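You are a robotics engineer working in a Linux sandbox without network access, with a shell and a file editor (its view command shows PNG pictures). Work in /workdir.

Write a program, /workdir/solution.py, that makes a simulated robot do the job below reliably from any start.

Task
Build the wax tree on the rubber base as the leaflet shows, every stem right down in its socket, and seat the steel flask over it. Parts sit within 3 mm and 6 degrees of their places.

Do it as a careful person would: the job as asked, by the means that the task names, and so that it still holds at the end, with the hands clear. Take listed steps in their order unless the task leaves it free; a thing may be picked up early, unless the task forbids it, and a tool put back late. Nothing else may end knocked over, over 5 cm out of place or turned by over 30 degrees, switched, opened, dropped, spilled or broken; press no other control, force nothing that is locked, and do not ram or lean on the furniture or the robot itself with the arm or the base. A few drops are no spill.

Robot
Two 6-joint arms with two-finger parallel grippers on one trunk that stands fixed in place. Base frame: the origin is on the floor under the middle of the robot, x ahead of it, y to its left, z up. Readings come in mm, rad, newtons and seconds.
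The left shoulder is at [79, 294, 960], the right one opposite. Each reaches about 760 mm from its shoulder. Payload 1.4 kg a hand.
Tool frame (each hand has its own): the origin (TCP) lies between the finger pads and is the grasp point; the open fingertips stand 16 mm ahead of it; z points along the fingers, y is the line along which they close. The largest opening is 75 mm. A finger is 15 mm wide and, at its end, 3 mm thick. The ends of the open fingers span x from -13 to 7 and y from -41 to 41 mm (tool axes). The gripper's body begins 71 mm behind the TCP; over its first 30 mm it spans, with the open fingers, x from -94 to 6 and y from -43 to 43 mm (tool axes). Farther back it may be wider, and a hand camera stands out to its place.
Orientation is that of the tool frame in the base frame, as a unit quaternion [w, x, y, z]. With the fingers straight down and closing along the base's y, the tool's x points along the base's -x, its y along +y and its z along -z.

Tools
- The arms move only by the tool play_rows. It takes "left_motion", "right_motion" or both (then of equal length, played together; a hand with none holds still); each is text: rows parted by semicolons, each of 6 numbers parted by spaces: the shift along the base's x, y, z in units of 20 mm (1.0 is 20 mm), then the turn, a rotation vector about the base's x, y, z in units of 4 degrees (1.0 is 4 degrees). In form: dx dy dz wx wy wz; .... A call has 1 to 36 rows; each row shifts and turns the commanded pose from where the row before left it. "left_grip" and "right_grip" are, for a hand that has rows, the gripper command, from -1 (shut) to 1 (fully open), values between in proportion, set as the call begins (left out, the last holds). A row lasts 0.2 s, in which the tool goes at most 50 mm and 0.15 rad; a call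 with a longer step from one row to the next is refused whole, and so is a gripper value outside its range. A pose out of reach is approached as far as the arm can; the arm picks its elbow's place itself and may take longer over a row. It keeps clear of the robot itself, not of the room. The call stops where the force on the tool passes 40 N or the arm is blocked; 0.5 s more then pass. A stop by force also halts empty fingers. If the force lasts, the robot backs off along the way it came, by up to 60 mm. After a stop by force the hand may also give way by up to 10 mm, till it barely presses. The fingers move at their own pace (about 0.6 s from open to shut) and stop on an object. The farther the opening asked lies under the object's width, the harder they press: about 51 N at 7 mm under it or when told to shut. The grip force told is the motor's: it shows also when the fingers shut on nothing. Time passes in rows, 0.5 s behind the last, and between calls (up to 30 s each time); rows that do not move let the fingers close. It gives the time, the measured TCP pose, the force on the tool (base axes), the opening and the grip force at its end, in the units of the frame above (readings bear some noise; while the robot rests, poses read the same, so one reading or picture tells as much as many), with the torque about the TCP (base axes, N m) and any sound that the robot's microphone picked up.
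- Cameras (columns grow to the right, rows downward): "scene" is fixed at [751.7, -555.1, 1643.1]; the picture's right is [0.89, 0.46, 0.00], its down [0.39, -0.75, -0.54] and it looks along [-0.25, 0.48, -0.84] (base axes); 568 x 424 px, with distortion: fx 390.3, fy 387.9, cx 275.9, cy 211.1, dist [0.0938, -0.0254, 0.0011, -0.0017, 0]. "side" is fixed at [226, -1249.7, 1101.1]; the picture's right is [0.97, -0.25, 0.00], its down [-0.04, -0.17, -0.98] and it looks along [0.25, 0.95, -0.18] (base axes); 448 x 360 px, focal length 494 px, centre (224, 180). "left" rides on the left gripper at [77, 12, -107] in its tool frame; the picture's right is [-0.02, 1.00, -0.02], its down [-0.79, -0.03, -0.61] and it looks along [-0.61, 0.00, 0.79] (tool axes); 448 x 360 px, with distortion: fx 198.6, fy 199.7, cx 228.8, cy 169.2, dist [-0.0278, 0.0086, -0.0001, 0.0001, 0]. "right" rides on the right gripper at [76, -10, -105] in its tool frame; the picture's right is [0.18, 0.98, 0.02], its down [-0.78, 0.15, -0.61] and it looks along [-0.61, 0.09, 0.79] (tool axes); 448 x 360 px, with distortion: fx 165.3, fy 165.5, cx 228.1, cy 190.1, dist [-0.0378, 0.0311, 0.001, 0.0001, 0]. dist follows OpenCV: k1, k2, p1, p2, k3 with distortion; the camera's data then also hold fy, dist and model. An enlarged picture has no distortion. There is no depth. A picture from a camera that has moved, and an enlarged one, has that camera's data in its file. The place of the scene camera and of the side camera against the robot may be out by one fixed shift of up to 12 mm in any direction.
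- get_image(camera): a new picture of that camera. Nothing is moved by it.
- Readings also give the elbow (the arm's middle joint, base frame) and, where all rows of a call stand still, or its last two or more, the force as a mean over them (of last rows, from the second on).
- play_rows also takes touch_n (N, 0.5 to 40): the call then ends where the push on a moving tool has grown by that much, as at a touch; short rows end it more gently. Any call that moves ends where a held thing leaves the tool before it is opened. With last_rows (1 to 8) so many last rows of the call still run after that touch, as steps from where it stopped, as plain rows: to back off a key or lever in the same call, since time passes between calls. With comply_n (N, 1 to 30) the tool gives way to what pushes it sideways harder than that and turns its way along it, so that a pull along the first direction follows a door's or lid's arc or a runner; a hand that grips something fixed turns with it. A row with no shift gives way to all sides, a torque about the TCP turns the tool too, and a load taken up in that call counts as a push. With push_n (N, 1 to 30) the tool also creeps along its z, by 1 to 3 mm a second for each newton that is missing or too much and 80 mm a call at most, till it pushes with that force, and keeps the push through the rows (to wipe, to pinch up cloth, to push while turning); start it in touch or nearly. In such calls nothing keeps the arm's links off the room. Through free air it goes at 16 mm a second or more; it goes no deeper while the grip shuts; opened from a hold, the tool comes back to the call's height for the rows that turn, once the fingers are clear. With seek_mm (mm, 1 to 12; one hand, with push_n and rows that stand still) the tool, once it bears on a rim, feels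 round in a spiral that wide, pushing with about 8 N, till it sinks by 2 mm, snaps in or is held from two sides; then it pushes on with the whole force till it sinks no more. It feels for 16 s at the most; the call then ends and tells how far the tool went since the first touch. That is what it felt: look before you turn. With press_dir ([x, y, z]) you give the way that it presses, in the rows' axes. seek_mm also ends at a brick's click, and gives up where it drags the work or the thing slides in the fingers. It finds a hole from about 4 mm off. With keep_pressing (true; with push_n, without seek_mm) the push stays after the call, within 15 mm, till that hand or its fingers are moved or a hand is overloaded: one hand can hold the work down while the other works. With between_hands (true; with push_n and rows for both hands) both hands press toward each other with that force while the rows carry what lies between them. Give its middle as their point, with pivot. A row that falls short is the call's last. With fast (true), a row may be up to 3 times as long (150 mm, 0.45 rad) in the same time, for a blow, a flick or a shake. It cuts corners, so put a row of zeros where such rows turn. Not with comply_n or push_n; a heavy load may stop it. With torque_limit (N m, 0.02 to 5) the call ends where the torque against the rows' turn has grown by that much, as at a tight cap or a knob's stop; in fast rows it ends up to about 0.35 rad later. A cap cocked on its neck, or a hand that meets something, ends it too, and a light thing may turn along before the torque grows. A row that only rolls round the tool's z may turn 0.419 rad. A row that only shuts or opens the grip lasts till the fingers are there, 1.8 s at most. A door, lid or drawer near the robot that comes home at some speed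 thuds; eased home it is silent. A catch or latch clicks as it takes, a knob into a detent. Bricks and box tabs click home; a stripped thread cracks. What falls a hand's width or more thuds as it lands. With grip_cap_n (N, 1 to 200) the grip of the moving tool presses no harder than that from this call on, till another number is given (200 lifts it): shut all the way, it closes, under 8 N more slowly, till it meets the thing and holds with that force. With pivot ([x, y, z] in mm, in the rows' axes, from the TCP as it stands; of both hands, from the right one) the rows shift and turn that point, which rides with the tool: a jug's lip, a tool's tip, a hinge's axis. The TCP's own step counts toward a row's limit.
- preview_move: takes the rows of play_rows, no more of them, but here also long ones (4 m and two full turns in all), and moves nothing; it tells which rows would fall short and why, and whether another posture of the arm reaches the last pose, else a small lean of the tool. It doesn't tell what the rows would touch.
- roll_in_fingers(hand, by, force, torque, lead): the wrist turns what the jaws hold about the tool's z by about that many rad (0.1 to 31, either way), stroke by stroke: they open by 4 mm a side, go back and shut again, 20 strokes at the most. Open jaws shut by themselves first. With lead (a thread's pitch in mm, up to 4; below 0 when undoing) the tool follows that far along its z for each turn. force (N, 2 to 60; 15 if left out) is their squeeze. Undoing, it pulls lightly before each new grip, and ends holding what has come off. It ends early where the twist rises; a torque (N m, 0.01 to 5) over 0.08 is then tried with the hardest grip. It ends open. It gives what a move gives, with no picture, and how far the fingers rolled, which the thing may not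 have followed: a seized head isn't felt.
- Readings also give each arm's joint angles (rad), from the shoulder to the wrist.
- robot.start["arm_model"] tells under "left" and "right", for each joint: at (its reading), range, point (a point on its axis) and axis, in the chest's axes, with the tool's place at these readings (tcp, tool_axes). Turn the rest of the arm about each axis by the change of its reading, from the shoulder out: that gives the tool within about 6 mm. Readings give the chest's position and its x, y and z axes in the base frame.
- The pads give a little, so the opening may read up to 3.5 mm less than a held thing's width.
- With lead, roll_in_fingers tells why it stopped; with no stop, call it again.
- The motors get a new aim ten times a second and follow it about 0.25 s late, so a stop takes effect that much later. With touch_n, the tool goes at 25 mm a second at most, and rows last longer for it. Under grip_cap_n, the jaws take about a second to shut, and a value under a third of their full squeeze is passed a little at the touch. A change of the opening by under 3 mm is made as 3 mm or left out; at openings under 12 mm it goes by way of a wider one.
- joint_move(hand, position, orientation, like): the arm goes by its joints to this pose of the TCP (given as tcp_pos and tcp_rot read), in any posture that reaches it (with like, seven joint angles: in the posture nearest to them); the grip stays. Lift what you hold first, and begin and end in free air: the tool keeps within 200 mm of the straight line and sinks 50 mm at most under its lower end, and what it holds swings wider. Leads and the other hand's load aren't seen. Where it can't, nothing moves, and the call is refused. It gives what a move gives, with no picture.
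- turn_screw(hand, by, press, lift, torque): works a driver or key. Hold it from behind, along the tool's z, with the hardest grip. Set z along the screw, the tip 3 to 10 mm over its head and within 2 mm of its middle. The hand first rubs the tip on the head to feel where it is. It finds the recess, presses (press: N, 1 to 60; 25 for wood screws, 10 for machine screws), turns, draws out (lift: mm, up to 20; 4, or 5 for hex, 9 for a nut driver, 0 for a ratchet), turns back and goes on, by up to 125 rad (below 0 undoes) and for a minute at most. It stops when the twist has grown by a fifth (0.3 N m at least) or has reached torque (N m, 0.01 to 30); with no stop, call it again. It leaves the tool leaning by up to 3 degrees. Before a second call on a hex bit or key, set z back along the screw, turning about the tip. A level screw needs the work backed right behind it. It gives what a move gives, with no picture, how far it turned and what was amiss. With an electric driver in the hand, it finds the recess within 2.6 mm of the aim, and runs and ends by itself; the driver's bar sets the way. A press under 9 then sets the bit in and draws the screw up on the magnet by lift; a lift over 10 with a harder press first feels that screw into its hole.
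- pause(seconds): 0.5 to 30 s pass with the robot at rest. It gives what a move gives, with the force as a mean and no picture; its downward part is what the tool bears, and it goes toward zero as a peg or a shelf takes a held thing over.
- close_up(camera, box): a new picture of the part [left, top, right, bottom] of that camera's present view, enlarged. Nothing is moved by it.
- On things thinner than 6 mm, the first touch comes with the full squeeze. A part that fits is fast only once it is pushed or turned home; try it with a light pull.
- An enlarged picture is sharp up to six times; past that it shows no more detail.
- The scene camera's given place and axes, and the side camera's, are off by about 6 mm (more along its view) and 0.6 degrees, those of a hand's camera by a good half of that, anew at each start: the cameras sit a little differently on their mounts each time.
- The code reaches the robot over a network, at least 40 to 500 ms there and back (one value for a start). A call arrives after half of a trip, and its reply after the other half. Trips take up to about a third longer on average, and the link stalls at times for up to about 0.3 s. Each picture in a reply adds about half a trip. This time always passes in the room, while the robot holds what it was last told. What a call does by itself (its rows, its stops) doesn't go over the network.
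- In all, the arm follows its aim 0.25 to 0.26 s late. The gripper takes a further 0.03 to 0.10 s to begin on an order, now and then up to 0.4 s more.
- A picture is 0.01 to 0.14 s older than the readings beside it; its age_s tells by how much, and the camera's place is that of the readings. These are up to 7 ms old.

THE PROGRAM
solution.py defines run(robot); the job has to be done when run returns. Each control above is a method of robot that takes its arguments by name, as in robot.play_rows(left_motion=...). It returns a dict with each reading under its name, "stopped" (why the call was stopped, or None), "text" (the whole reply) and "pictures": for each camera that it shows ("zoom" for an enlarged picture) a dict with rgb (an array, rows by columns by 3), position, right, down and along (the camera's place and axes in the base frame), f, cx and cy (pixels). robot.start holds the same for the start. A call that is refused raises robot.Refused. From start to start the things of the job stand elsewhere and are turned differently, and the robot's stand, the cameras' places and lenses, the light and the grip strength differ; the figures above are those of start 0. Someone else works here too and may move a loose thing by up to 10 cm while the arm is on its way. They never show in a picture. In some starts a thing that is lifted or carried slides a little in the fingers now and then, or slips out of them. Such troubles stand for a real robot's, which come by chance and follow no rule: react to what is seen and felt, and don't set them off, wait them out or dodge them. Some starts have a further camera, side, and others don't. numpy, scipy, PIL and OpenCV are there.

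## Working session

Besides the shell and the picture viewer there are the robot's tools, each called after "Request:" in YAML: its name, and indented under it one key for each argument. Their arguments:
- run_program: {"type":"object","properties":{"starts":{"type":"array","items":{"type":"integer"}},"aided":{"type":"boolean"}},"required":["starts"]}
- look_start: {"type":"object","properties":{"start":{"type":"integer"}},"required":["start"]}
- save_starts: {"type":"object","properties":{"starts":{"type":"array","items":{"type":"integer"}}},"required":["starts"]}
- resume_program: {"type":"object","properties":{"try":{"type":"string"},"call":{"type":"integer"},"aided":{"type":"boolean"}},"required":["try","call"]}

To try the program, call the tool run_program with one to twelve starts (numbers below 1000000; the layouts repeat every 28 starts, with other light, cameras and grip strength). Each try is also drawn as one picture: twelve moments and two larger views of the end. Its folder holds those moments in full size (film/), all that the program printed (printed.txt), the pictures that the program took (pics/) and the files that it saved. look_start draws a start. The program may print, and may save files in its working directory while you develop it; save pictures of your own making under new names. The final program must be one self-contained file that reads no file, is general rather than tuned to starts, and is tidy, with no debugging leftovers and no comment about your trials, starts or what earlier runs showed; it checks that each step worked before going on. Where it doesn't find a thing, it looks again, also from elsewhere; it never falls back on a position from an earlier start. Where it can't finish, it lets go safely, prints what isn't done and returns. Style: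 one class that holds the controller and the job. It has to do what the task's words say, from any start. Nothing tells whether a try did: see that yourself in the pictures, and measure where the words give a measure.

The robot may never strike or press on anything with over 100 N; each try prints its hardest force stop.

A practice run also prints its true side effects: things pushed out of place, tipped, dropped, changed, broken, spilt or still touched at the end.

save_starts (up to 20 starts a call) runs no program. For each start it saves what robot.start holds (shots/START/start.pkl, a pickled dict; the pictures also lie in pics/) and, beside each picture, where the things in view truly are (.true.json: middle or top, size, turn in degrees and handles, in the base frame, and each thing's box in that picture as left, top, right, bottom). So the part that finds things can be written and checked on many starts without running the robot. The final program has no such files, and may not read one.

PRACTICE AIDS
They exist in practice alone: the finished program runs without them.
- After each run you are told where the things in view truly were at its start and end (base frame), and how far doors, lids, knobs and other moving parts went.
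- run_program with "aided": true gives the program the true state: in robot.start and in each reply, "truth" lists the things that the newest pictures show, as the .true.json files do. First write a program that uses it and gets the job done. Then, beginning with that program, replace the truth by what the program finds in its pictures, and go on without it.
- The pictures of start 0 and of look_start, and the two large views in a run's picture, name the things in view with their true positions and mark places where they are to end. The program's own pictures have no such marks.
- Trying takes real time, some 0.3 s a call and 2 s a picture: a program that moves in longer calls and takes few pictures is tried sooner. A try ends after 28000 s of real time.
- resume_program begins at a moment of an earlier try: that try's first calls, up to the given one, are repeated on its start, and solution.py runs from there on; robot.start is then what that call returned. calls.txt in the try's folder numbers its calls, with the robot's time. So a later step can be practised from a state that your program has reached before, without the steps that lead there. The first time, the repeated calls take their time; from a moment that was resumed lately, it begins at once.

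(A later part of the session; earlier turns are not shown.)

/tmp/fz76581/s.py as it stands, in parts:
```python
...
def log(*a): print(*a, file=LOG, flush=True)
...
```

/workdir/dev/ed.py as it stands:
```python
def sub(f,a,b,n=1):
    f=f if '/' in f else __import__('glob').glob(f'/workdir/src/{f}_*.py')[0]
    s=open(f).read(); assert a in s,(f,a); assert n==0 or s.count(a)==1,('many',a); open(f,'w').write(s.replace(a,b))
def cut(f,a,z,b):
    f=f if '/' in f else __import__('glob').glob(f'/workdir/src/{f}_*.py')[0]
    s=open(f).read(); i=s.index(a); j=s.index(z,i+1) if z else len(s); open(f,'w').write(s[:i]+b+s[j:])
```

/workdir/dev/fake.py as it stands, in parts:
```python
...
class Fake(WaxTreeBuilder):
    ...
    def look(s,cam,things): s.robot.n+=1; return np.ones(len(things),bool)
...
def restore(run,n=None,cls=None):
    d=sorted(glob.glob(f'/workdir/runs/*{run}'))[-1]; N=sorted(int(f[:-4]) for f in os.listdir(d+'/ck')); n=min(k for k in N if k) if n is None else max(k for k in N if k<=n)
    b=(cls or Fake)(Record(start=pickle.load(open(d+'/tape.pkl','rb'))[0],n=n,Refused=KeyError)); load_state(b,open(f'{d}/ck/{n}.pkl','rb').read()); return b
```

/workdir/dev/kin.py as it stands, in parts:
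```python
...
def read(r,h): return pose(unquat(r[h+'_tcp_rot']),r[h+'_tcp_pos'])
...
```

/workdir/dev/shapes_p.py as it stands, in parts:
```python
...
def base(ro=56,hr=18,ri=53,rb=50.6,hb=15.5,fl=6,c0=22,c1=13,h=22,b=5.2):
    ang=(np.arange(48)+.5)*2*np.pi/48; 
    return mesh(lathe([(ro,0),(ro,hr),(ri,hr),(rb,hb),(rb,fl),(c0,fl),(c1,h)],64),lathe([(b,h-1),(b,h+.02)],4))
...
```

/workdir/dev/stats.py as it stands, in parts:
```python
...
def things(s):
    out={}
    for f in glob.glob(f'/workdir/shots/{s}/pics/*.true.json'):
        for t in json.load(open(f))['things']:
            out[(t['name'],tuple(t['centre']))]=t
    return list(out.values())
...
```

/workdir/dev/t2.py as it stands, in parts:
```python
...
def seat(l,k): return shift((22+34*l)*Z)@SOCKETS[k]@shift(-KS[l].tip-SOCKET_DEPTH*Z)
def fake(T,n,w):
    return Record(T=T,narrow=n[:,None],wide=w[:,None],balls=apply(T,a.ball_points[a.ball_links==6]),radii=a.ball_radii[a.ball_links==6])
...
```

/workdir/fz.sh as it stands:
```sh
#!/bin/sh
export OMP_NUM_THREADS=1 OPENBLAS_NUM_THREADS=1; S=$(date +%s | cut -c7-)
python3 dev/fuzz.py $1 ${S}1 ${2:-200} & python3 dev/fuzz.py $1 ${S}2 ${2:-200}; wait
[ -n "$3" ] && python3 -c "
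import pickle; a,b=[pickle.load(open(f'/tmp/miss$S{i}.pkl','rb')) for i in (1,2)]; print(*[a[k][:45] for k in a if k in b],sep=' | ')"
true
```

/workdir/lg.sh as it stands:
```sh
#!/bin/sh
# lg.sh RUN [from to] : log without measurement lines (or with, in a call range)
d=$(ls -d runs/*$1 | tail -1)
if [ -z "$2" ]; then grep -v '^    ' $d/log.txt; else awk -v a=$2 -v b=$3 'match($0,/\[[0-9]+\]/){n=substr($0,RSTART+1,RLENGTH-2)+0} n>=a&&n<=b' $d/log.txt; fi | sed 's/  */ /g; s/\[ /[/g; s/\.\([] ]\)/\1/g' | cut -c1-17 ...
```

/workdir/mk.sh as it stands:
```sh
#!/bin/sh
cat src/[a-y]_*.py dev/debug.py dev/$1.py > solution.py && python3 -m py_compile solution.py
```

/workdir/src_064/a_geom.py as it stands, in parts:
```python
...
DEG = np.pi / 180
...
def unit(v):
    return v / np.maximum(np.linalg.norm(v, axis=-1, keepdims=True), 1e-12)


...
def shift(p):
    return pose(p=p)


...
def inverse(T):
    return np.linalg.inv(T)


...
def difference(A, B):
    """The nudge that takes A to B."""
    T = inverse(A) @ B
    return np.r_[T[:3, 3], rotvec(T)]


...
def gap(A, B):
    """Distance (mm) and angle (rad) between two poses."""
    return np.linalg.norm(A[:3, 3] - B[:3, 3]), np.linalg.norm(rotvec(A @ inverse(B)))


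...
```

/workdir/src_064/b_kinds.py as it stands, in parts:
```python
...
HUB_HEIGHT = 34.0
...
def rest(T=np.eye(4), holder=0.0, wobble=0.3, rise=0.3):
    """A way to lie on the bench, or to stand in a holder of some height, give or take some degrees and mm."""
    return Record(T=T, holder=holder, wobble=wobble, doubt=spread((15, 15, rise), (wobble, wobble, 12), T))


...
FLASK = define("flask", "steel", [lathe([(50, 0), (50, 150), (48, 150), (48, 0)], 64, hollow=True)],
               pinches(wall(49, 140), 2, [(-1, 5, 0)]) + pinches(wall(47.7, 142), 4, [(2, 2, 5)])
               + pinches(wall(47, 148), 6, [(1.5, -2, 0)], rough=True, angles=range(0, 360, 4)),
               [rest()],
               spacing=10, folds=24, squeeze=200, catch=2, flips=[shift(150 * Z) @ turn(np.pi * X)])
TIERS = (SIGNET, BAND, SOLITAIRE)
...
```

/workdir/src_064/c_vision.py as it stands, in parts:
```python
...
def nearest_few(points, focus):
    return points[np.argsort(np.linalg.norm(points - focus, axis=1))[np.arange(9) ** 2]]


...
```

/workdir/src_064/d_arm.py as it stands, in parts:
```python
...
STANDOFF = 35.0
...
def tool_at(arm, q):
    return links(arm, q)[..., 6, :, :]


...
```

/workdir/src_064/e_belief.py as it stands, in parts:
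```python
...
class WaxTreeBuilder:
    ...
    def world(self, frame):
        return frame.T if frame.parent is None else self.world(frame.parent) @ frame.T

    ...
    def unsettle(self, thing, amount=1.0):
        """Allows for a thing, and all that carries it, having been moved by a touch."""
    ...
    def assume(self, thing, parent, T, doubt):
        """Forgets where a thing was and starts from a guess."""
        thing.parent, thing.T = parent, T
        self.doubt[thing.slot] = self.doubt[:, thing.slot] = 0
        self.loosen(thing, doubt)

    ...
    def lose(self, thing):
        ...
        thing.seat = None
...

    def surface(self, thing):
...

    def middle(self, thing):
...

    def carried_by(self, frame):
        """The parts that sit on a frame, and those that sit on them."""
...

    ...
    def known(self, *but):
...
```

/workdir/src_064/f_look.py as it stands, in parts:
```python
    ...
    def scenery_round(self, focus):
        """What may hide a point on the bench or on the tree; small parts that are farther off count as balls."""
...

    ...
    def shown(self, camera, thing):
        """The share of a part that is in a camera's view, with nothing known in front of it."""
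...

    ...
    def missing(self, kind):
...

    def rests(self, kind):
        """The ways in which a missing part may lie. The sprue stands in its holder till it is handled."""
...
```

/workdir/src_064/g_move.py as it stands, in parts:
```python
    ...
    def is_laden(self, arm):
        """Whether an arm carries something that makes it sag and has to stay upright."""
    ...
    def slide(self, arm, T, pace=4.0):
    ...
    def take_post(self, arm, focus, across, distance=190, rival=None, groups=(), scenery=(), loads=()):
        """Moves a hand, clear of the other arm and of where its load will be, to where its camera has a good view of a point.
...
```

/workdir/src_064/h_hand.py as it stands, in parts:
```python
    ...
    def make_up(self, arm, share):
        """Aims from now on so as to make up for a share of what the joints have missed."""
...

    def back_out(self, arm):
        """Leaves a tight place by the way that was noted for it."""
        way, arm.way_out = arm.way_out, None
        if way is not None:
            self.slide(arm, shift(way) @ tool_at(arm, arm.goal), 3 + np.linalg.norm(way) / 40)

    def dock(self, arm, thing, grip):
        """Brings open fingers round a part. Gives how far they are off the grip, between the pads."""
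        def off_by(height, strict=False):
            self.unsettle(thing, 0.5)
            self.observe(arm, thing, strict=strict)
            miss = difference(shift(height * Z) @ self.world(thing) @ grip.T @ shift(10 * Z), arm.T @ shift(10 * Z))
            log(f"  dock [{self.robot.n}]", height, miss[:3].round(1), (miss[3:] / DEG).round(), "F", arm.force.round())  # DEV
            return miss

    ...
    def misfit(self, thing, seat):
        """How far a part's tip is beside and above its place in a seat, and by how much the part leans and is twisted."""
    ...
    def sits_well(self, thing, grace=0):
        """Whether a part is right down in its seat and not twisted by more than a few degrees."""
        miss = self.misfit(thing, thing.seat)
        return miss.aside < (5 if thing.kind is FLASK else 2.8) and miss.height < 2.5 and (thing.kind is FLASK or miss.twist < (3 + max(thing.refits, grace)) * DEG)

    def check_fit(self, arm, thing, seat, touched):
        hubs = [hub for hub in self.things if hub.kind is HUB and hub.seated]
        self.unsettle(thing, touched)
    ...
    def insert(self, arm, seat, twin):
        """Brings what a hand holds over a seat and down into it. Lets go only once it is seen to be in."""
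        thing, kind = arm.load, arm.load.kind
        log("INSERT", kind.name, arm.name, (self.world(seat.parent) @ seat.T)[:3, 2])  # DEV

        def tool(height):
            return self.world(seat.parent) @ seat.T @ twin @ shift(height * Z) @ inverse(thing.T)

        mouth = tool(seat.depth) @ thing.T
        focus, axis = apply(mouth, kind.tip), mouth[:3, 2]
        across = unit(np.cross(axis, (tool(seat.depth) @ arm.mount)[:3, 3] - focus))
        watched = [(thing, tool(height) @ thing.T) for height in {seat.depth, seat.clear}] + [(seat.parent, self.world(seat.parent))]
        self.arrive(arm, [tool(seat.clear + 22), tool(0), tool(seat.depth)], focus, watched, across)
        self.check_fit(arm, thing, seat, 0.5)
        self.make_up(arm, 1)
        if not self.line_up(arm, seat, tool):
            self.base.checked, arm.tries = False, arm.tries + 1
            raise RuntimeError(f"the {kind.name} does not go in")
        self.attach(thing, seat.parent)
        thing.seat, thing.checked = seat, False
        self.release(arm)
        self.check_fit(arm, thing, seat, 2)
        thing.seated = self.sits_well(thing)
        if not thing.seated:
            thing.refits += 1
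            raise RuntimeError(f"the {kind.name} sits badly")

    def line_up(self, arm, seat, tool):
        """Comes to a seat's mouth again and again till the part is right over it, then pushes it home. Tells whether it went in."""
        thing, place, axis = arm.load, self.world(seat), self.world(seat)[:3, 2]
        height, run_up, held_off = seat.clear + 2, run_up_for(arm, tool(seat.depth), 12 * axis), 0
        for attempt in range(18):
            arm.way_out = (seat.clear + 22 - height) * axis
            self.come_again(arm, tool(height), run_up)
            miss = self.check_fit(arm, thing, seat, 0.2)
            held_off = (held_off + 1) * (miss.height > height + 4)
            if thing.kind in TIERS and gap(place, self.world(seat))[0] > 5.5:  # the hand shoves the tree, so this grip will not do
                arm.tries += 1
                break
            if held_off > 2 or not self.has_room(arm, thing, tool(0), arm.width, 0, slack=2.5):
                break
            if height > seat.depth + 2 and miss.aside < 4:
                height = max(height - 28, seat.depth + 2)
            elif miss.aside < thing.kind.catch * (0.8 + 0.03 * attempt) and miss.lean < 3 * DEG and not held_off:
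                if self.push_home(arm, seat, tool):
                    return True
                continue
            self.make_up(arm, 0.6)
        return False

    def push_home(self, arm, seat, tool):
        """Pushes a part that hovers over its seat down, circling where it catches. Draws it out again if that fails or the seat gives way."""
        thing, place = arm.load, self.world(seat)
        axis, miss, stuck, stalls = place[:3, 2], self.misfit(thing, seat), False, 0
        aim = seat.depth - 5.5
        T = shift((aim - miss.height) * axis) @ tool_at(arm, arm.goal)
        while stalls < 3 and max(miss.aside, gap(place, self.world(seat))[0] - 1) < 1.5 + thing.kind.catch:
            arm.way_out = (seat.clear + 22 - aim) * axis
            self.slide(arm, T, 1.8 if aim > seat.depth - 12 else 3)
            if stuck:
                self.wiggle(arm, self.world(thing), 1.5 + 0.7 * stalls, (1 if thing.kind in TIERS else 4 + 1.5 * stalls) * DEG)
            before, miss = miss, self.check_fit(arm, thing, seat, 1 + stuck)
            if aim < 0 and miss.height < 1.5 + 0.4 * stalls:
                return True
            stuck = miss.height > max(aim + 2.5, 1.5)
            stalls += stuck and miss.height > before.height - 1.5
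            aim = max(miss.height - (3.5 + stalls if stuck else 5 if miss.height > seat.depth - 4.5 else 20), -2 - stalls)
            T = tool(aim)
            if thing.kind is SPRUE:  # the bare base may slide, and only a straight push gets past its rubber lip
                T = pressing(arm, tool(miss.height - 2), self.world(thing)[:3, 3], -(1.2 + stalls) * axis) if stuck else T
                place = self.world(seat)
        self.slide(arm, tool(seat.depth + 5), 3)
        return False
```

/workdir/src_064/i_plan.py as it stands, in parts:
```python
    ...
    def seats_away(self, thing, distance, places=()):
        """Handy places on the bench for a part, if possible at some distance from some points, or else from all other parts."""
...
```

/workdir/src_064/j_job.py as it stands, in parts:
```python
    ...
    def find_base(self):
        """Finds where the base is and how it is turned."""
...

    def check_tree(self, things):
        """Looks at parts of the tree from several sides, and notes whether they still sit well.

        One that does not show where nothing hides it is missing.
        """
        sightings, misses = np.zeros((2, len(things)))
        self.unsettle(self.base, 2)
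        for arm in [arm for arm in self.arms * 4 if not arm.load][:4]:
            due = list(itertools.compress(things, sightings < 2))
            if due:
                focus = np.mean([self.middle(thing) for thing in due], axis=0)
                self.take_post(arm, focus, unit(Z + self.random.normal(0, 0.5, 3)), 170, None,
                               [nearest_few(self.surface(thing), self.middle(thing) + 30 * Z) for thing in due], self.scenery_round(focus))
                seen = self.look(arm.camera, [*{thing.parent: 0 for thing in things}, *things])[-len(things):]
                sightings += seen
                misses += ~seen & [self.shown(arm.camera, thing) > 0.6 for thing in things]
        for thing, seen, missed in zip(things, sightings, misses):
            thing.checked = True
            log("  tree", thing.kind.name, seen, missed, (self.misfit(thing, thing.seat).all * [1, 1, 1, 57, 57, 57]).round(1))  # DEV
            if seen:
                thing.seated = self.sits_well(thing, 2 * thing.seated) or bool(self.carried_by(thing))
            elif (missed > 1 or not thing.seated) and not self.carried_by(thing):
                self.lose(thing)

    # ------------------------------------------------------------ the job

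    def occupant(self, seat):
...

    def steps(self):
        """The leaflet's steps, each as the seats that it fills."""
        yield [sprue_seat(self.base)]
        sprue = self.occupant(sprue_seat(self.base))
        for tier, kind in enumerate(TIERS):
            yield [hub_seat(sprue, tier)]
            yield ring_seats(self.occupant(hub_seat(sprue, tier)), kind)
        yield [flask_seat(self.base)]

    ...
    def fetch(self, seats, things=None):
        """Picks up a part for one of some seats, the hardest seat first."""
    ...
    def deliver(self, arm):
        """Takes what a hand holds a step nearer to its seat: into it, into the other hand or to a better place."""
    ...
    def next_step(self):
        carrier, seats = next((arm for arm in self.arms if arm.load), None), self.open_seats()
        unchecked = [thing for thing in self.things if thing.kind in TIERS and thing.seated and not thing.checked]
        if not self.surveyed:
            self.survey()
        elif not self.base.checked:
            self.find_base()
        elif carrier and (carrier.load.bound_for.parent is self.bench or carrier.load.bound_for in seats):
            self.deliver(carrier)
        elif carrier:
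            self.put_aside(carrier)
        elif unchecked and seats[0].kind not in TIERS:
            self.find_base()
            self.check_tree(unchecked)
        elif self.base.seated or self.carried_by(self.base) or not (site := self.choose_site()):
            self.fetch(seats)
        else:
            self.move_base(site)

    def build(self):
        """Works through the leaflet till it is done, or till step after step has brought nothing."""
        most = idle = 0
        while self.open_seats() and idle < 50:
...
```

```bash
cd /workdir && cat dev/ed.py && python3 - <<'E'
exec(open('/workdir/dev/ed.py').read())
cut('h','    def back_out(self, arm):','    def dock(self','''    def back_out(self, arm):
        """Leaves a tight place by the way that was noted for it. A laden arm strays, so it takes a long way in stages."""
        way, arm.way_out = arm.way_out, None
        stages = 0 if way is None else 5 if self.is_laden(arm) and np.linalg.norm(way) > 50 else 1
        for stage in range(stages):
            self.make_up(arm, 0.7 * bool(stage))
            self.slide(arm, shift(way / stages) @ tool_at(arm, arm.goal), 3 + np.linalg.norm(way) / 40)
            if stages > 1: log("  stage lag", difference(tool_at(arm, arm.goal) @ arm.load.T, self.world(arm.load))[:3].round(1))  # DEV

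''')
sub('h','''        miss = self.misfit(thing, thing.seat)
        return miss.aside < (5 if thing.kind is FLASK else 2.8) and miss.height < 2.5 and (thing.kind is FLASK or miss.twist < (3 + max(thing.refits, grace)) * DEG)
''','''        miss = self.misfit(thing, thing.seat)
        if thing.kind is FLASK:  # it gets that low only inside the base's rim
            return miss.aside < 7 and miss.height < 3
        return miss.aside < 2.8 and miss.height < 2.5 and miss.twist < (3 + max(thing.refits, grace)) * DEG
''')
sub('h','''            if height > seat.depth + 2 and miss.aside < 4:
                height = max(height - 28, seat.depth + 2)
''','''            if miss.aside < 4 and not held_off:
                arm.free_trim = arm.trim
            if height > seat.depth + 2 and miss.aside < 4:
                height = max(height - 20, seat.depth + 2)
''')
sub('h','for attempt in range(18):\n            arm.way_out','for attempt in range(22 if thing.kind is FLASK else 18):\n            arm.way_out')
sub('h','gap(place, self.world(seat))[0] - 1) < 1.5 + thing.kind.catch:','gap(place, self.world(seat))[0] - 1) < (6.5 if thing.kind is FLASK else 1.5 + thing.kind.catch):')
E
for r in 126 127 128 132 133; do echo == $r; ./lg.sh 064_start$r | awk '/INSERT flask/{f=1} f' | grep -E 'fit|TROUBLE' | cut -c1-100 | head -$([ $r = 127 ] && echo 45 || echo 22); done
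```

```text
def sub(f,a,b,n=1):
    f=f if '/' in f else __import__('glob').glob(f'/workdir/src/{f}_*.py')[0]
    s=open(f).read(); assert a in s,(f,a); assert n==0 or s.count(a)==1,('many',a); open(f,'w').write(s.replace(a,b))
def cut(f,a,z,b):
    f=f if '/' in f else __import__('glob').glob(f'/workdir/src/{f}_*.py')[0]
    s=open(f).read(); i=s.index(a); j=s.index(z,i+1) if z else len(s); open(f,'w').write(s[:i]+b+s[j:])
== 126
 fit [1086] [-13.8 6.5 148.9] [1.6 3.9 -1.2] F [1 1 -4] lag [6.4 -0.5 2.4]
 fit [1089] [-6.2 2.7 133.1] [0.3 0.8 -0.9] F [0 0 -4] lag [3.6 -0.5 -1.6]
 fit [1092] [2.2 -0.7 129.8] [-0.9 -1.4 0.4] F [0 0 -5] lag [2.7 0.9 -0.5]
 fit [1095] [1.4 2.5 104.8] [0.5 -0.2 0.3] F [-1 0 -4] lag [0.6 1.3 0.2]
 fit [1098] [-0.4 -0.8 77.2] [-0.2 0.4 0.6] F [0 0 -4] lag [0.5 -0.3 0.8]
 fit [1101] [-1.6 1.3 51.6] [0.1 0.5 0.4] F [0 1 -4] lag [-0.1 0.5 -1.9]
 fit [1104] [-0.9 -0.1 22.1] [-0.1 0.2 -0 ] F [1 0 -5] lag [0.4 -0.1 -0.3]
 fit [1107] [-0.4 0.7 15.1] [0.2 -0.1 -0.2] F [0 -0 -4] lag [0.7 -0.3 0.2]
 fit [1110] [-0.5 0.4 15 ] [0.2 -0.2 -0.2] F [1 1 1] lag [-3.3 -1 -4.7]
 fit [1114] [0.1 0.7 8.7] [0.3 -0.3 0.2] F [-3 0 -6] lag [1.1 0.6 0.9]
 fit [1117] [-0.3 0.5 -0.2] [0.3 -0.2 -0.6] F [2 -1 -1] lag [-2 -0.4 -2.3]
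 fit [1122] [-0.2 0.6 -0.6] [0.5 -0.3 -0.3] F [-0 0 -1] lag [-2.2 4.4 -0.6]
== 127
 fit [1055] [-13.9 12.3 148.6] [2.1 2.7 -1.8] F [-0 0 -6] lag [10.5 0.6 -0.8]
 fit [1058] [-3 1.7 130.6] [0.6 0.1 -0.3] F [0 -0 -5] lag [3.4 -1.7 1.3]
 fit [1061] [-5.5 3.8 103.1] [0.9 0.8 -0.7] F [-1 -0 -3] lag [4.2 -1.2 0.2]
 fit [1064] [-2.8 0.2 102.4] [0.3 0.4 0 ] F [2 1 -4] lag [3 -1.6 2.2]
 fit [1067] [-2.4 -0.9 78.7] [-0.2 0.4 -0.2] F [-2 0 -5] lag [0.5 -1.2 -0.8]
 fit [1070] [-0.8 -0.8 50.7] [-0.1 0.6 -0 ] F [1 0 -5] lag [-0.7 -0.1 0.2]
 fit [1073] [-1.9 -1.9 23.5] [-0.4 0.5 -0 ] F [-0 0 -5] lag [-0.7 -1.1 -0.6]
 fit [1076] [-0.3 -0.4 16.8] [-0.1 -0.1 -0.4] F [-0 0 -4] lag [-0.5 -0.5 -0.7]
 fit [1079] [-0.8 -3.1 9.8] [-0.5 -0.1 -0.4] F [-1 -1 -5] lag [-1.7 -2 -1 ]
 fit [1082] [-0.7 -3.5 5.4] [-0.5 -0.2 0.1] F [-0 0 -4] lag [-0.7 -2.6 0.1]
 fit [1086] [0 -0.8 16 ] [-0.1 -0.2 -0 ] F [0 -0 -4] lag [0.1 -0.4 -0.2]
 fit [1089] [-0.5 -3.4 10.5] [-0.6 -0 -0.2] F [0 -0 -4] lag [-1.6 -1.6 -0.9]
 fit [1092] [-0.7 -3.6 7 ] [-0.6 -0.1 -0.2] F [-1 0 -4] lag [-1.3 -2.2 -0.4]
 fit [1096] [-1 -1.4 16.7] [-0.2 0.1 -0.4] F [-0 0 -3] lag [-0.4 -0.9 -0.3]
 fit [1099] [-0.8 -3.5 8.9] [-0.6 0 -0.3] F [-0 0 -4] lag [-1 -1.7 -0.1]
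 fit [1103] [-1.2 -1.7 16.8] [-0.1 0.1 -0.5] F [0 1 -4] lag [-0.8 -1.4 -0.2]
 fit [1106] [-1 -3.6 9.5] [-0.6 -0.1 -0 ] F [0 0 -4] lag [-1.2 -2.3 -1 ]
 fit [1110] [-0.6 -1.2 16.4] [-0.2 -0.1 -0.4] F [1 1 -4] lag [-0.3 -1.1 -0.2]
 fit [1113] [-1 -3.5 9.7] [-0.6 -0.1 -0.2] F [1 0 -4] lag [-1.3 -2.3 -0.5]
 fit [1117] [-1.5 -0.5 15.7] [-0 0 -0.5] F [1 -0 -4] lag [0.6 -1.1 -0.1]
 fit [1120] [-0.8 -3.7 11.5] [-0.5 -0.1 -0.4] F [-0 1 -4] lag [-2.2 -2.2 -1.2]
 fit [1124] [-0.2 -1.9 16.6] [-0.3 -0.2 -0.2] F [-0 -0 -5] lag [-0.6 -1.2 -0.2]
 fit [1127] [-0.7 -3.5 10.5] [-0.7 -0.1 -0.1] F [-0 -0 -4] lag [-1.9 -2 -1.4]
 fit [1131] [-1.4 -2.5 16.5] [-0.3 0.1 -0.4] F [-0 0 -4] lag [-0.7 -2.1 0.3]
 fit [1134] [-0.1 0.8 16 ] [-0 -0.1 -0.2] F [-0 1 -4] lag [0.5 0.3 -0.6]
 fit [1137] [-0.3 -0 14.9] [-0.2 -0 -0.2] F [-0 0 1] lag [-3.9 -0.1 -5 ]
 fit [1141] [-0.3 -3.7 12.7] [-0.5 0 0.3] F [-3 -0 -6] lag [-2.2 -1.9 -0.7]
 fit [1145] [0.7 -0.4 16.3] [-0.1 -0.1 0.3] F [-2 -1 -4] lag [-0.5 0.2 -0.1]
 fit [1148] [-0.4 -0.3 14.8] [-0.2 -0.2 -0 ] F [-1 -0 2] lag [-3.6 -0.6 -5.6]
 fit [1152] [-0.6 -3.8 11.7] [-0.5 0 0.2] F [-2 -2 -6] lag [-1.3 -1.8 -0.2]
 fit [1156] [0.6 -0.7 17.4] [-0.3 -0.2 0.2] F [0 1 -4] lag [-0.9 0.1 -1.1]
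 fit [1159] [0.5 -1 14.8] [-0.2 -0.3 -0 ] F [-0 -1 3] lag [-5.2 -0.7 -5.8]
 fit [1163] [0.6 -3 14.2] [-0.6 -0 0.5] F [-2 -1 -6] lag [-2.7 -0.7 -1 ]
 fit [1167] [-0.5 -4.1 12.1] [-0.5 -0.1 0.1] F [-2 -1 -4] lag [-2 -1.9 -1.2]
 fit [1171] [0.4 -1.3 16.6] [-0.3 -0.2 0 ] F [-1 -0 -4] lag [-0.4 -0.5 -0.5]
 fit [1174] [-0.3 -3.5 9.2] [-0.7 -0.2 0.2] F [-1 1 -4] lag [-1 -1.7 -0.4]
TROUBLE [1175] the flask does not go in
 fit [1189] [-19.1 11.8 144 ] [1.9 3.2 -2 ] F [2 1 -5] lag [14.9 -3.8 2 ]
 fit [1192] [-2.5 1.3 134.7] [0.4 0.7 -0.4] F [-0 0 -4] lag [-0.3 -0.3 -0.5]
 fit [1195] [-0.3 4.5 105.9] [0.6 0.1 -0.5] F [0 0 -5] lag [1.2 0.6 -1.1]
 fit [1198] [-0.7 1.8 106 ] [0 0.3 -0.2] F [0 0 -4] lag [0.9 1.1 -0.6]
 fit [1201] [-1.2 -0.7 76.5] [0.3 -0.1 0.2] F [-1 0 -4] lag [1.3 -1.3 0.6]
 fit [1204] [-1.1 -1.7 50.5] [-0.2 0.2 0.3] F [0 -0 -4] lag [-0.4 -1.1 -0.1]
 fit [1207] [0.1 -0.5 22.2] [-0 -0.2 0.1] F [-0 1 -4] lag [-0.3 -0.5 -0.2]
 fit [1210] [-0.3 -0.8 15.5] [-0.2 -0 -0.1] F [-1 1 -5] lag [0.4 -0.4 0.4]
== 128
 fit [989] [1.7 -0.6 158.3] [-0.7 -0.9 -0.3] F [-2 -2 -6] lag [-3.3 1.1 -1.4]
 fit [992] [-0.3 -1.9 134.3] [0.7 -0.2 -0.1] F [-1 -0 -4] lag [1.2 -2.6 -2.8]
 fit [995] [2.5 0.2 103 ] [0.3 -0.6 0.2] F [-1 -1 -5] lag [1.5 -1 2.1]
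 fit [998] [3.9 -1.4 80.4] [-0.1 -0.4 0 ] F [-1 -0 -4] lag [-2.4 -2.3 -1.1]
 fit [1001] [0.5 -1 77.9] [-0.2 0 0.2] F [-0 1 -4] lag [0.1 -0.8 0.1]
 fit [1004] [1.1 -0.6 51.4] [-0 -0.2 -0.1] F [-0 0 -5] lag [-1 -0.7 -0.9]
 fit [1007] [0.8 0.1 22.6] [0.1 -0.1 -0 ] F [0 -0 -4] lag [-0.6 -0.3 -0.3]
 fit [1010] [-0.2 -0.6 16.4] [-0.1 0 -0.1] F [0 -0 -4] lag [0 -0.3 -0.6]
 fit [1013] [0.8 -0.8 9.1] [-0.1 -0.2 -0 ] F [-0 0 -4] lag [-0.7 -0.8 -0.9]
 fit [1016] [1 -0.7 -0.2] [-0 -0.1 0 ] F [-0 1 -2] lag [-1.3 -0.9 -1.4]
 fit [1021] [0.8 -0.6 -0 ] [0.2 0 -0.1] F [-1 1 -0] lag [-0.9 -0.9 -0.3]
== 132
 fit [997] [-4.2 2.1 151.6] [-0.8 0.3 0.7] F [4 3 -3] lag [3.2 3.1 -0.2]
 fit [1000] [-1.4 -1.4 135.9] [0.1 -0.3 0.2] F [1 1 -4] lag [-0.2 -2.3 -1.9]
 fit [1003] [0.2 0.5 107.4] [0.2 -0.3 -0.1] F [1 -0 -4] lag [-0.6 -0.3 -0.9]
 fit [1006] [-0.7 -1.2 79.2] [0 0.2 -0 ] F [-1 -1 -4] lag [-1 -1.3 -0.7]
 fit [1009] [0.8 -0.3 50.1] [0.1 -0.2 -0.1] F [-0 -0 -4] lag [-0.3 -0.3 0.3]
 fit [1012] [0.7 1.1 22.5] [0.2 -0 -1 ] F [1 1 -4] lag [-0.6 1 0 ]
 fit [1015] [0.3 0.2 16.7] [0.2 0 -0.4] F [1 0 -4] lag [-0.6 -0.1 -0.2]
 fit [1018] [1.3 0.9 12.7] [0.2 -0.3 -0.4] F [-0 -0 -3] lag [-3 0.9 -3.1]
 fit [1022] [-0.2 -0.4 6.8] [0.3 0.3 -0.2] F [1 1 -5] lag [1.2 -1 2.5]
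 fit [1025] [0.3 -0 0.8] [0.6 -0.1 0 ] F [0 -1 -2] lag [-1.6 -1.1 -1.7]
 fit [1030] [0.3 0.1 0.3] [-0 0 0.1] F [0 1 -1] lag [3 -2.1 2.5]
== 133
 fit [1242] [0.8 3.7 153.6] [-0.5 -0.2 1.1] F [-2 -2 -7] lag [-1.2 3.9 2.1]
 fit [1245] [0.4 -6.7 137.4] [-0.1 -0.2 -1 ] F [-0 0 -4] lag [0.3 -5.9 -4.3]
 fit [1248] [1.6 -1.3 134.1] [0.1 -0.2 -0.4] F [1 0 -5] lag [-0.4 -2 0.3]
 fit [1251] [0.5 -0.2 105.8] [0.1 -0 -0.3] F [2 2 -3] lag [-0.1 -0.8 0.3]
 fit [1254] [-1.2 -0.4 78.7] [-0.1 0.2 -0.2] F [-1 1 -4] lag [-0.1 0.2 -0.8]
 fit [1257] [-0.9 -0.5 49.7] [0.1 -0.1 0 ] F [-1 1 -4] lag [1 -0.1 -0.5]
 fit [1260] [1.4 -1.3 22.4] [-0.1 -0.1 -0.2] F [1 0 -4] lag [-0.8 -1.4 0.3]
 fit [1263] [0.3 0.2 15.7] [0 -0.2 0 ] F [0 1 -5] lag [0 0.3 0.4]
 fit [1266] [0.4 -0 10.8] [0.1 -0.4 -0 ] F [-0 0 -4] lag [-1 0.2 -1.5]
 fit [1269] [-0.7 0.2 4.8] [0.1 -0.1 0.1] F [-0 -0 -4] lag [1.1 0.3 0.3]
 fit [1272] [0.4 0.1 0.3] [0.1 -0.3 -0.2] F [-1 -1 -0] lag [-1.3 -0.1 -1.9]
 fit [1277] [0.4 0 0.2] [0 -0.1 -0.2] F [-1 1 -2] lag [-1.2 0.4 0.6]
```

```bash
cd /workdir && python3 - <<'E'
exec(open('/workdir/dev/ed.py').read())
cut('j','    def check_tree(self, things):','    # ------------------------------------------------------------ the job','''    def check_tree(self, things):
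        """Looks at parts of the tree from several sides, and notes whether they still sit well.

        One that does not show where nothing hides it is missing. A ring under others shows poorly, so it is judged more mildly.
        """
        sightings, misses = np.zeros((2, len(things)))
        covered = bool(self.rings_over([thing.seat for thing in things]))
        self.unsettle(self.base, 2)
        for arm in [arm for arm in self.arms * 6 if not arm.load][:4 + 2 * covered]:
            due = [thing for thing, seen in zip(things, sightings) if seen < (2 if not covered else 1 if self.sits_well(thing, 5) else 3)]
            if due:
                focus = np.mean([self.middle(thing) for thing in due], axis=0)
                self.take_post(arm, focus, unit(Z + self.random.normal(0, 0.5 + 0.5 * covered, 3)), 170, None,
                               [nearest_few(self.surface(thing), self.middle(thing) + 30 * Z) for thing in due], self.scenery_round(focus))
                seen = self.look(arm.camera, [*{thing.parent: 0 for thing in things}, *things])[-len(things):]
                sightings += seen
                misses += ~seen & [self.shown(arm.camera, thing) > 0.6 for thing in things]
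        for thing, seen, missed in zip(things, sightings, misses):
            thing.checked = True
            log("  tree", thing.kind.name, seen, missed, (self.misfit(thing, thing.seat).all * [1, 1, 1, 57, 57, 57]).round(1), "covered" * covered)  # DEV
            if seen > covered:
                thing.seated = self.sits_well(thing, 5 if covered else 2 * thing.seated) or bool(self.carried_by(thing))
            elif (missed > 1 + 2 * seen or not thing.seated) and not self.carried_by(thing):
                self.lose(thing)

''')
sub('j','''    def steps(self):''','''    def rings_over(self, seats):
        """The rings on the tree that are right over some ring seats, from the top down."""
        offsets = {ring: np.array([self.middle(ring) - self.world(seat)[:3, 3] for seat in seats]) for ring in self.carried_by(self.base) if ring.kind in TIERS}
        return [ring for ring, offset in offsets.items() if seats[0].kind in TIERS and np.any((offset[:, 2] > 20) & (np.hypot(*offset.T[:2]) < 15))][::-1]

    def steps(self):''')
E
sed -n '/def carried_by/,/^$/p' src/e_belief.py; cat /tmp/k.py; cat dev/fake.py
```

```text
    def carried_by(self, frame):
        """The parts that sit on a frame, and those that sit on them."""
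        return [part for thing in self.known() if thing.parent is frame for part in [thing] + self.carried_by(thing)]

exec(open('/workdir/dev/fake.py').read())
import sys
VERB=1
class F(Fake):
    k=0
    def checkpoint(s):
        s.k+=1
        if s.k>int(sys.argv[3]): raise KeyError('end')
b=restore(sys.argv[1],int(sys.argv[2]),F); print('failures',b.failures)
try: b.build()
except KeyError as e: print(e)
# offline builder with ideal perception, from surveyed states
exec(open('/workdir/dev/lib.py').read())
import glob,traceback
def log(*a):
    if VERB: print(*a,flush=True)
VERB=0
exec(compile(''.join(open(f).read() for f in sorted(glob.glob('/workdir/src/[e-y]_*.py'))),'cls','exec'))
def thaw(d,cls=WaxTreeBuilder):
    S,W=pickle.load(open(d+'/state.pkl','rb')); st=pickle.load(open(d+'/tape.pkl','rb'))[0]
    b=cls(Record(start=st,n=0,Refused=KeyError)); b.doubt=S['doubt']
    for f,s in zip(b.frames,S['frames']):
        for k,v in s.items(): setattr(f,k,(None if v is None else b.frames[v]) if k=='parent' else f.kind.rests[1 if f.kind is SPRUE else v] if k=='rest' else v if v.ndim else v.item())
    for a in b.arms: b.refresh(a)
    b.surveyed=True
    for t in b.things: t.sure, t.witness = t.found, np.zeros(3)
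    for name,rgb,f,c,T,_ in W:
        cam=Record(parent=b.bench,T=T,slot=slice(0,6),motion=np.eye(6))
        b.chart(Record(image=cv2.GaussianBlur(cv2.resize(rgb,None,fx=2,fy=2).astype(np.float32),(0,0),.7),f=f,centre=c,size=2*np.array(rgb.shape[1::-1]),camera=cam))
    return b
def mapim(b):
    im=cv2.applyColorMap((255*np.sqrt(b.clutter/360)).astype(np.uint8),cv2.COLORMAP_JET); im[b.bare>0]=140; im[b.bare>1]=210; im=cv2.resize(im,None,fx=2,fy=2,interpolation=0)
    for t in b.known():
        i,j=cells(b.surface(t)); im[2*i,2*j]={'red':(0,0,255),'green':(0,120,0)}.get(t.kind.colour,(0,0,0))
    return im[::-1,::-1][20:,40:-40].copy()
class Fake(WaxTreeBuilder):
    reply={'left_gripper_force':0,'right_gripper_force':0}; closing=0
    def play(s,arm,aims,**k):
        s.robot.n+=1; s.rows=getattr(s,'rows',0)+len(aims); arm.errors*=0; arm.trim=np.zeros(6); arm.read=np.array(arm.goal); s.refresh(arm)
        if leeway(arm,arm.goal)<-.03: log('LIMIT',arm.name,arm.goal)
        g=k.get(arm.name+'_grip')
        if g is not None: arm.width=(g+1)*37.5 if g>-1 else s.closing
    def look(s,cam,things): s.robot.n+=1; return np.ones(len(things),bool)
    def watch(s,arm,things): return s.look(0,things)
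    def grasp(s,arm,thing,grip): s.closing=grip.width; super().grasp(arm,thing,grip)
    def check_turn(s,t): pass
    def scan(s,c): pass
    def get_bearings(s,c,n): pass
    def draw(s,t,arm,hook,pull):
        s.search=lambda k:0; super().draw(t,arm,hook,pull); del s.search; t.found=t.sure=True; t.T=t.T@turn(.8*Z) if t.rest.holder else shift(pull)@t.T
    def is_stuck(s,a): return False
    def read_hole(s,c): return True
    def find_in_hand(s,a): return True
    def checkpoint(s):
        if s.failures>6: raise KeyError('gave up')
    def note_arrival(s,*a): pass
    def note_fit(s,*a): pass
    def slide(s,arm,T,pace=4): super().slide(arm,T,pace)
_d=open('/workdir/dev/debug.py').read(); exec(_d[_d.index('import io, zlib'):_d.index('LOG = open')])
def restore(run,n=None,cls=None):
    d=sorted(glob.glob(f'/workdir/runs/*{run}'))[-1]; N=sorted(int(f[:-4]) for f in os.listdir(d+'/ck')); n=min(k for k in N if k) if n is None else max(k for k in N if k<=n)
    b=(cls or Fake)(Record(start=pickle.load(open(d+'/tape.pkl','rb'))[0],n=n,Refused=KeyError)); load_state(b,open(f'{d}/ck/{n}.pkl','rb').read()); return b
```

```bash
cd /workdir && diff src_064/h_hand.py src/h_hand.py; diff src_064/j_job.py src/j_job.py
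```

```text
60c60
<         """Leaves a tight place by the way that was noted for it."""
---
>         """Leaves a tight place by the way that was noted for it. A laden arm strays, so it takes a long way in stages."""
62,63c62,66
<         if way is not None:
<             self.slide(arm, shift(way) @ tool_at(arm, arm.goal), 3 + np.linalg.norm(way) / 40)
---
>         stages = 0 if way is None else 5 if self.is_laden(arm) and np.linalg.norm(way) > 50 else 1
>         for stage in range(stages):
>             self.make_up(arm, 0.7 * bool(stage))
>             self.slide(arm, shift(way / stages) @ tool_at(arm, arm.goal), 3 + np.linalg.norm(way) / 40)
>             if stages > 1: log("  stage lag", difference(tool_at(arm, arm.goal) @ arm.load.T, self.world(arm.load))[:3].round(1))  # DEV
251c254,256
<         return miss.aside < (5 if thing.kind is FLASK else 2.8) and miss.height < 2.5 and (thing.kind is FLASK or miss.twist < (3 + max(thing.refits, grace)) * DEG)
---
>         if thing.kind is FLASK:  # it gets that low only inside the base's rim
>             return miss.aside < 7 and miss.height < 3
>         return miss.aside < 2.8 and miss.height < 2.5 and miss.twist < (3 + max(thing.refits, grace)) * DEG
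292c297
<         for attempt in range(18):
---
>         for attempt in range(22 if thing.kind is FLASK else 18):
301a307,308
>             if miss.aside < 4 and not held_off:
>                 arm.free_trim = arm.trim
303c310
<                 height = max(height - 28, seat.depth + 2)
---
>                 height = max(height - 20, seat.depth + 2)
317c324
<         while stalls < 3 and max(miss.aside, gap(place, self.world(seat))[0] - 1) < 1.5 + thing.kind.catch:
---
>         while stalls < 3 and max(miss.aside, gap(place, self.world(seat))[0] - 1) < (6.5 if thing.kind is FLASK else 1.5 + thing.kind.catch):
94c94
<         One that does not show where nothing hides it is missing.
---
>         One that does not show where nothing hides it is missing. A ring under others shows poorly, so it is judged more mildly.
96a97
>         covered = bool(self.rings_over([thing.seat for thing in things]))
98,99c99,100
<         for arm in [arm for arm in self.arms * 4 if not arm.load][:4]:
<             due = list(itertools.compress(things, sightings < 2))
---
>         for arm in [arm for arm in self.arms * 6 if not arm.load][:4 + 2 * covered]:
>             due = [thing for thing, seen in zip(things, sightings) if seen < (2 if not covered else 1 if self.sits_well(thing, 5) else 3)]
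102c103
<                 self.take_post(arm, focus, unit(Z + self.random.normal(0, 0.5, 3)), 170, None,
---
>                 self.take_post(arm, focus, unit(Z + self.random.normal(0, 0.5 + 0.5 * covered, 3)), 170, None,
109,112c110,113
<             log("  tree", thing.kind.name, seen, missed, (self.misfit(thing, thing.seat).all * [1, 1, 1, 57, 57, 57]).round(1))  # DEV
<             if seen:
<                 thing.seated = self.sits_well(thing, 2 * thing.seated) or bool(self.carried_by(thing))
<             elif (missed > 1 or not thing.seated) and not self.carried_by(thing):
---
>             log("  tree", thing.kind.name, seen, missed, (self.misfit(thing, thing.seat).all * [1, 1, 1, 57, 57, 57]).round(1), "covered" * covered)  # DEV
>             if seen > covered:
>                 thing.seated = self.sits_well(thing, 5 if covered else 2 * thing.seated) or bool(self.carried_by(thing))
>             elif (missed > 1 + 2 * seen or not thing.seated) and not self.carried_by(thing):
118a120,124
> 
>     def rings_over(self, seats):
>         """The rings on the tree that are right over some ring seats, from the top down."""
>         offsets = {ring: np.array([self.middle(ring) - self.world(seat)[:3, 3] for seat in seats]) for ring in self.carried_by(self.base) if ring.kind in TIERS}
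>         return [ring for ring, offset in offsets.items() if seats[0].kind in TIERS and np.any((offset[:, 2] > 20) & (np.hypot(*offset.T[:2]) < 15))][::-1]
```

```bash
cd /workdir && python3 - <<'E'
exec(open('/workdir/dev/ed.py').read())
cut('j','    def rings_over(self, seats):','    def steps(self):','''    def rings_over(self, seats):
        """The rings on the tree that are right over some seats, from the top down."""
        places = [shift(tiers * HUB_HEIGHT * Z) @ self.world(seat) for seat in seats for tiers in (1, 2)]
        return [ring for ring in self.known()[::-1] if ring.kind in TIERS and ring.seat and any(gap(self.world(ring.seat), T)[0] < 12 for T in places)]

''')
sub('j','''        sightings, misses = np.zeros((2, len(things)))
        covered =''','''        things = [thing for thing in things if thing.seat]
        sightings, misses = np.zeros((2, len(things)))
        covered =''')
cut('j','''        elif carrier and (carrier.load.bound_for.parent''','''        elif self.base.seated or self.carried_by''','''        elif unchecked and seats[0].kind not in TIERS:
            self.find_base()
            for kind in TIERS[::-1]:
                self.check_tree([ring for ring in unchecked if ring.kind is kind])
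        elif carrier and (carrier.load.bound_for.parent is self.bench or carrier.load.bound_for in seats):
            self.deliver(carrier)
        elif carrier:
            self.put_aside(carrier)
        elif over := self.rings_over(seats)[:1]:
            self.fetch(self.seats_away(over[0], 100), over)
''')
sub('h','''        self.check_fit(arm, thing, seat, 0.5)
        self.make_up(arm, 1)
''','''        self.check_fit(arm, thing, seat, 0.5)
        self.make_up(arm, 1)
        for part in self.carried_by(self.base):
            part.checked = False
''')
E
grep -n "def relay_costs" -A12 src/d_arm.py; grep -n "def onward_costs" -A16 src/d_arm.py; grep -n "def may_pass" -A6 src/d_arm.py
cat > /tmp/k2.py <<'E'
exec(open('/workdir/dev/fake.py').read())
import sys
VERB=1
class F(Fake):
    k=0
    def checkpoint(s):
        s.k+=1
        if s.k>int(sys.argv[3]): raise KeyError('end')
    def put_aside(s,arm):
        t=arm.load; super().put_aside(arm); p=(inverse(s.bench.T)@arm.T@shift(STANDOFF*Z)@t.T)[:3,3]*[1,1,0]
        t.rest=t.kind.rests[0]; s.assume(t,s.bench,shift(p)@t.rest.T,t.rest.doubt/100); t.found=t.sure=True
b=restore(sys.argv[1],int(sys.argv[2]),F); print('failures',b.failures)
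b.things[6+int(sys.argv[4])].seated=False
try: b.build()
except KeyError as e: print(e)
E
export OMP_NUM_THREADS=1 OPENBLAS_NUM_THREADS=1; (timeout 500 python3 /tmp/k2.py 064_start139 1117 25 0 > /tmp/o1 2>&1 &  timeout 500 python3 /tmp/k2.py 064_start127 1050 25 2 > /tmp/o2 2>&1; wait); for f in /tmp/o1 /tmp/o2; do grep -vE 'dock|closed|in hand|tree' $f | cut -c1-110 | head -50; echo; done
```

```text
170:def relay_costs(kind):
171-    """What it costs to set a part down from each grip and to fetch it anew: more if the hand can't lay it down as it should lie."""
172-    dive = (kind.rests[0].T @ kind.twins[:, None] @ kind.grips.T)[..., 2, 2].min(0)
173-    return RELAY_COST * np.interp(dive, (-0.6, -0.3), (1, 2))
174-
175-
176-def fingertips(place, yaw, pitch, roll):
177-    """The pose of a hand whose shut fingertips are at a place."""
178-    return shift(place) @ turn(yaw * DEG * Z) @ turn(pitch * DEG * Y) @ turn(roll * DEG * X) @ turn(90 * DEG * Y) @ shift([-2.5, 0, -16])
179-
180-
181-def touch(T, cost=0.0, hover=0.0, press=0.0):
182-    """A way to set shut fingers on a part, told like a grip."""
238:def onward_costs(arm, thing, taking, fitting):
239-    """What it costs to seat a part from each grip of a hand, given both hands' fitting costs. Grips that are cheap to take may pass it on."""
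240-    kind, onward = thing.kind, fitting[arm].copy()
241-    for k in np.argsort(taking)[:80 * may_pass(thing)]:
242-        if taking[k] + PASSING_COST + 4 + fitting[arm.other].min() < (taking + onward).min():
243-            onward[k] = min(onward[k], PASSING_COST + (passing_table(arm, kind, k) + fitting[arm.other]).min())
244-    return onward
245-
246-
247-def arm_distance(body, points):
248-    """Distance of the arm's links and of its camera from the nearest of some points, for each posture."""
249-    return (KDTree(points).query(body.balls, distance_upper_bound=120)[0] - body.radii).min(1)
250-
251-
252-def arms_distance(body, rival):
253-    """Distance between an arm in each of its postures and the other arm in any of its postures."""
254-    guard = body.radii + np.where(np.arange(len(body.radii)) < 17, 38, 6)
208:def may_pass(thing):
209-    """Whether a part may go from hand to hand: a ring always, another wax part only if it has fallen over."""
210-    return thing.kind in TIERS or thing.kind not in BULKY and thing.rest.T[2, 2] < 0.95
211-
212-
213-def passing_costs(giver, kind, held, width, opening):
214-    """What it costs the other hand, for each twin of each grip, to take over a part that a hand holds like this."""
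failures 0
costs [79.] [79. 79. 79. 79. 79. 79. 79. 79. 79. 79. 79. 79. 79. 79. 79. 79. 79. 79. 79. 79. 79. 79. 79. 79. 7
PICK solitaire [313.  45. 857.] left 6.7 [ 0.2  0.  -1.  -0.   0.  15. ] pitch 61
  direct inf passing inf relay inf
ASIDE solitaire 1.287243596873155
costs [79.] [79. 79. 79. 79. 79. 79. 79. 79. 79. 79. 79. 79. 79. 79. 79. 79. 79. 79. 79. 79. 79. 79. 79. 79. 7
PICK wide band [314.  45. 821.] right 7.9 [-0.5 -0.  -0.9 10.  -0.  11. ] pitch 82
  direct inf passing inf relay inf
ASIDE wide band 1.468633240669213
costs [16.] [16.]
PICK signet ring [312.  45. 788.] right 10.8 [-0.5  0.  -0.9  5.   0.  14. ] pitch 80
  direct 13.0 passing inf relay inf
INSERT signet ring right [-0.42  0.38  0.82]
costs [18.] [18.]
PICK wide band [303. -71. 747.] right 3.0 [ 0.8  0.2 -0.5 22.5  4.   5.3] pitch 60
  direct inf passing 16.8 relay inf
PASS 15.0 30 [ 486. -127.  862.] 7.9 [ 0.2 -0.  -1.  -4.  -0.  18. ]
  direct 4.0 passing inf relay inf
INSERT wide band left [-0.41  0.38  0.82]
costs [16.] [16.]
PICK solitaire [ 353. -119.  746.] right 3.0 [ 0.9 -0.  -0.3 23.7 -0.   8.4] pitch 74
  direct inf passing 13.7 relay inf
PASS 12.0 33 [ 433. -135.  836.] 6.7 [ 0.2 -0.  -1.  -0.  -0.  15. ]
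  direct 2.1 passing inf relay inf
INSERT solitaire left [-0.42  0.39  0.82]
costs [3.] [3.]
PICK flask [ 501. -451.  818.] right 2 [ -0.6   0.   -0.8  89.  -49.  112.2] pitch 50
  direct 1.4 passing inf relay inf
INSERT flask right [ 0. -0.  1.]

failures 0
ASIDE flask 1.1644005913349411
costs [5.] [5.]
PICK solitaire [356. -77. 856.] right 6.7 [-0.5  0.  -0.9  5.   0.  14. ] pitch 79
  direct 2.1 passing inf relay inf
INSERT solitaire right [ 0.41 -0.41  0.82]
costs [4.] [4.]
PICK flask [314. 152. 819.] right 2 [ -0.6  -0.   -0.8  89.  -49.  112.2] pitch 50
  direct 1.6 passing inf relay inf
INSERT flask right [0. 0. 1.]
```

```bash
cd /workdir && python3 - <<'E'
exec(open('/workdir/dev/ed.py').read())
cut('j','        places = [shift(tiers * HUB_HEIGHT','    def steps(self):','''        places = [shift(tiers * HUB_HEIGHT * Z) @ self.world(seat) for tiers in (2, 1) for seat in seats]
        return [ring for T in places for ring in self.known() if ring.kind in TIERS and ring.seat and gap(self.world(ring.seat), T)[0] < 12]

''')
E
./fz.sh 064 120 2>&1 | tail -20 | cut -c1-200
```

```text
4 episodes
4 episodes
```

```bash
cd /workdir && ./mk.sh x6 && rm -rf src_065 && cp -r src src_065
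```

```text
(no output)
```

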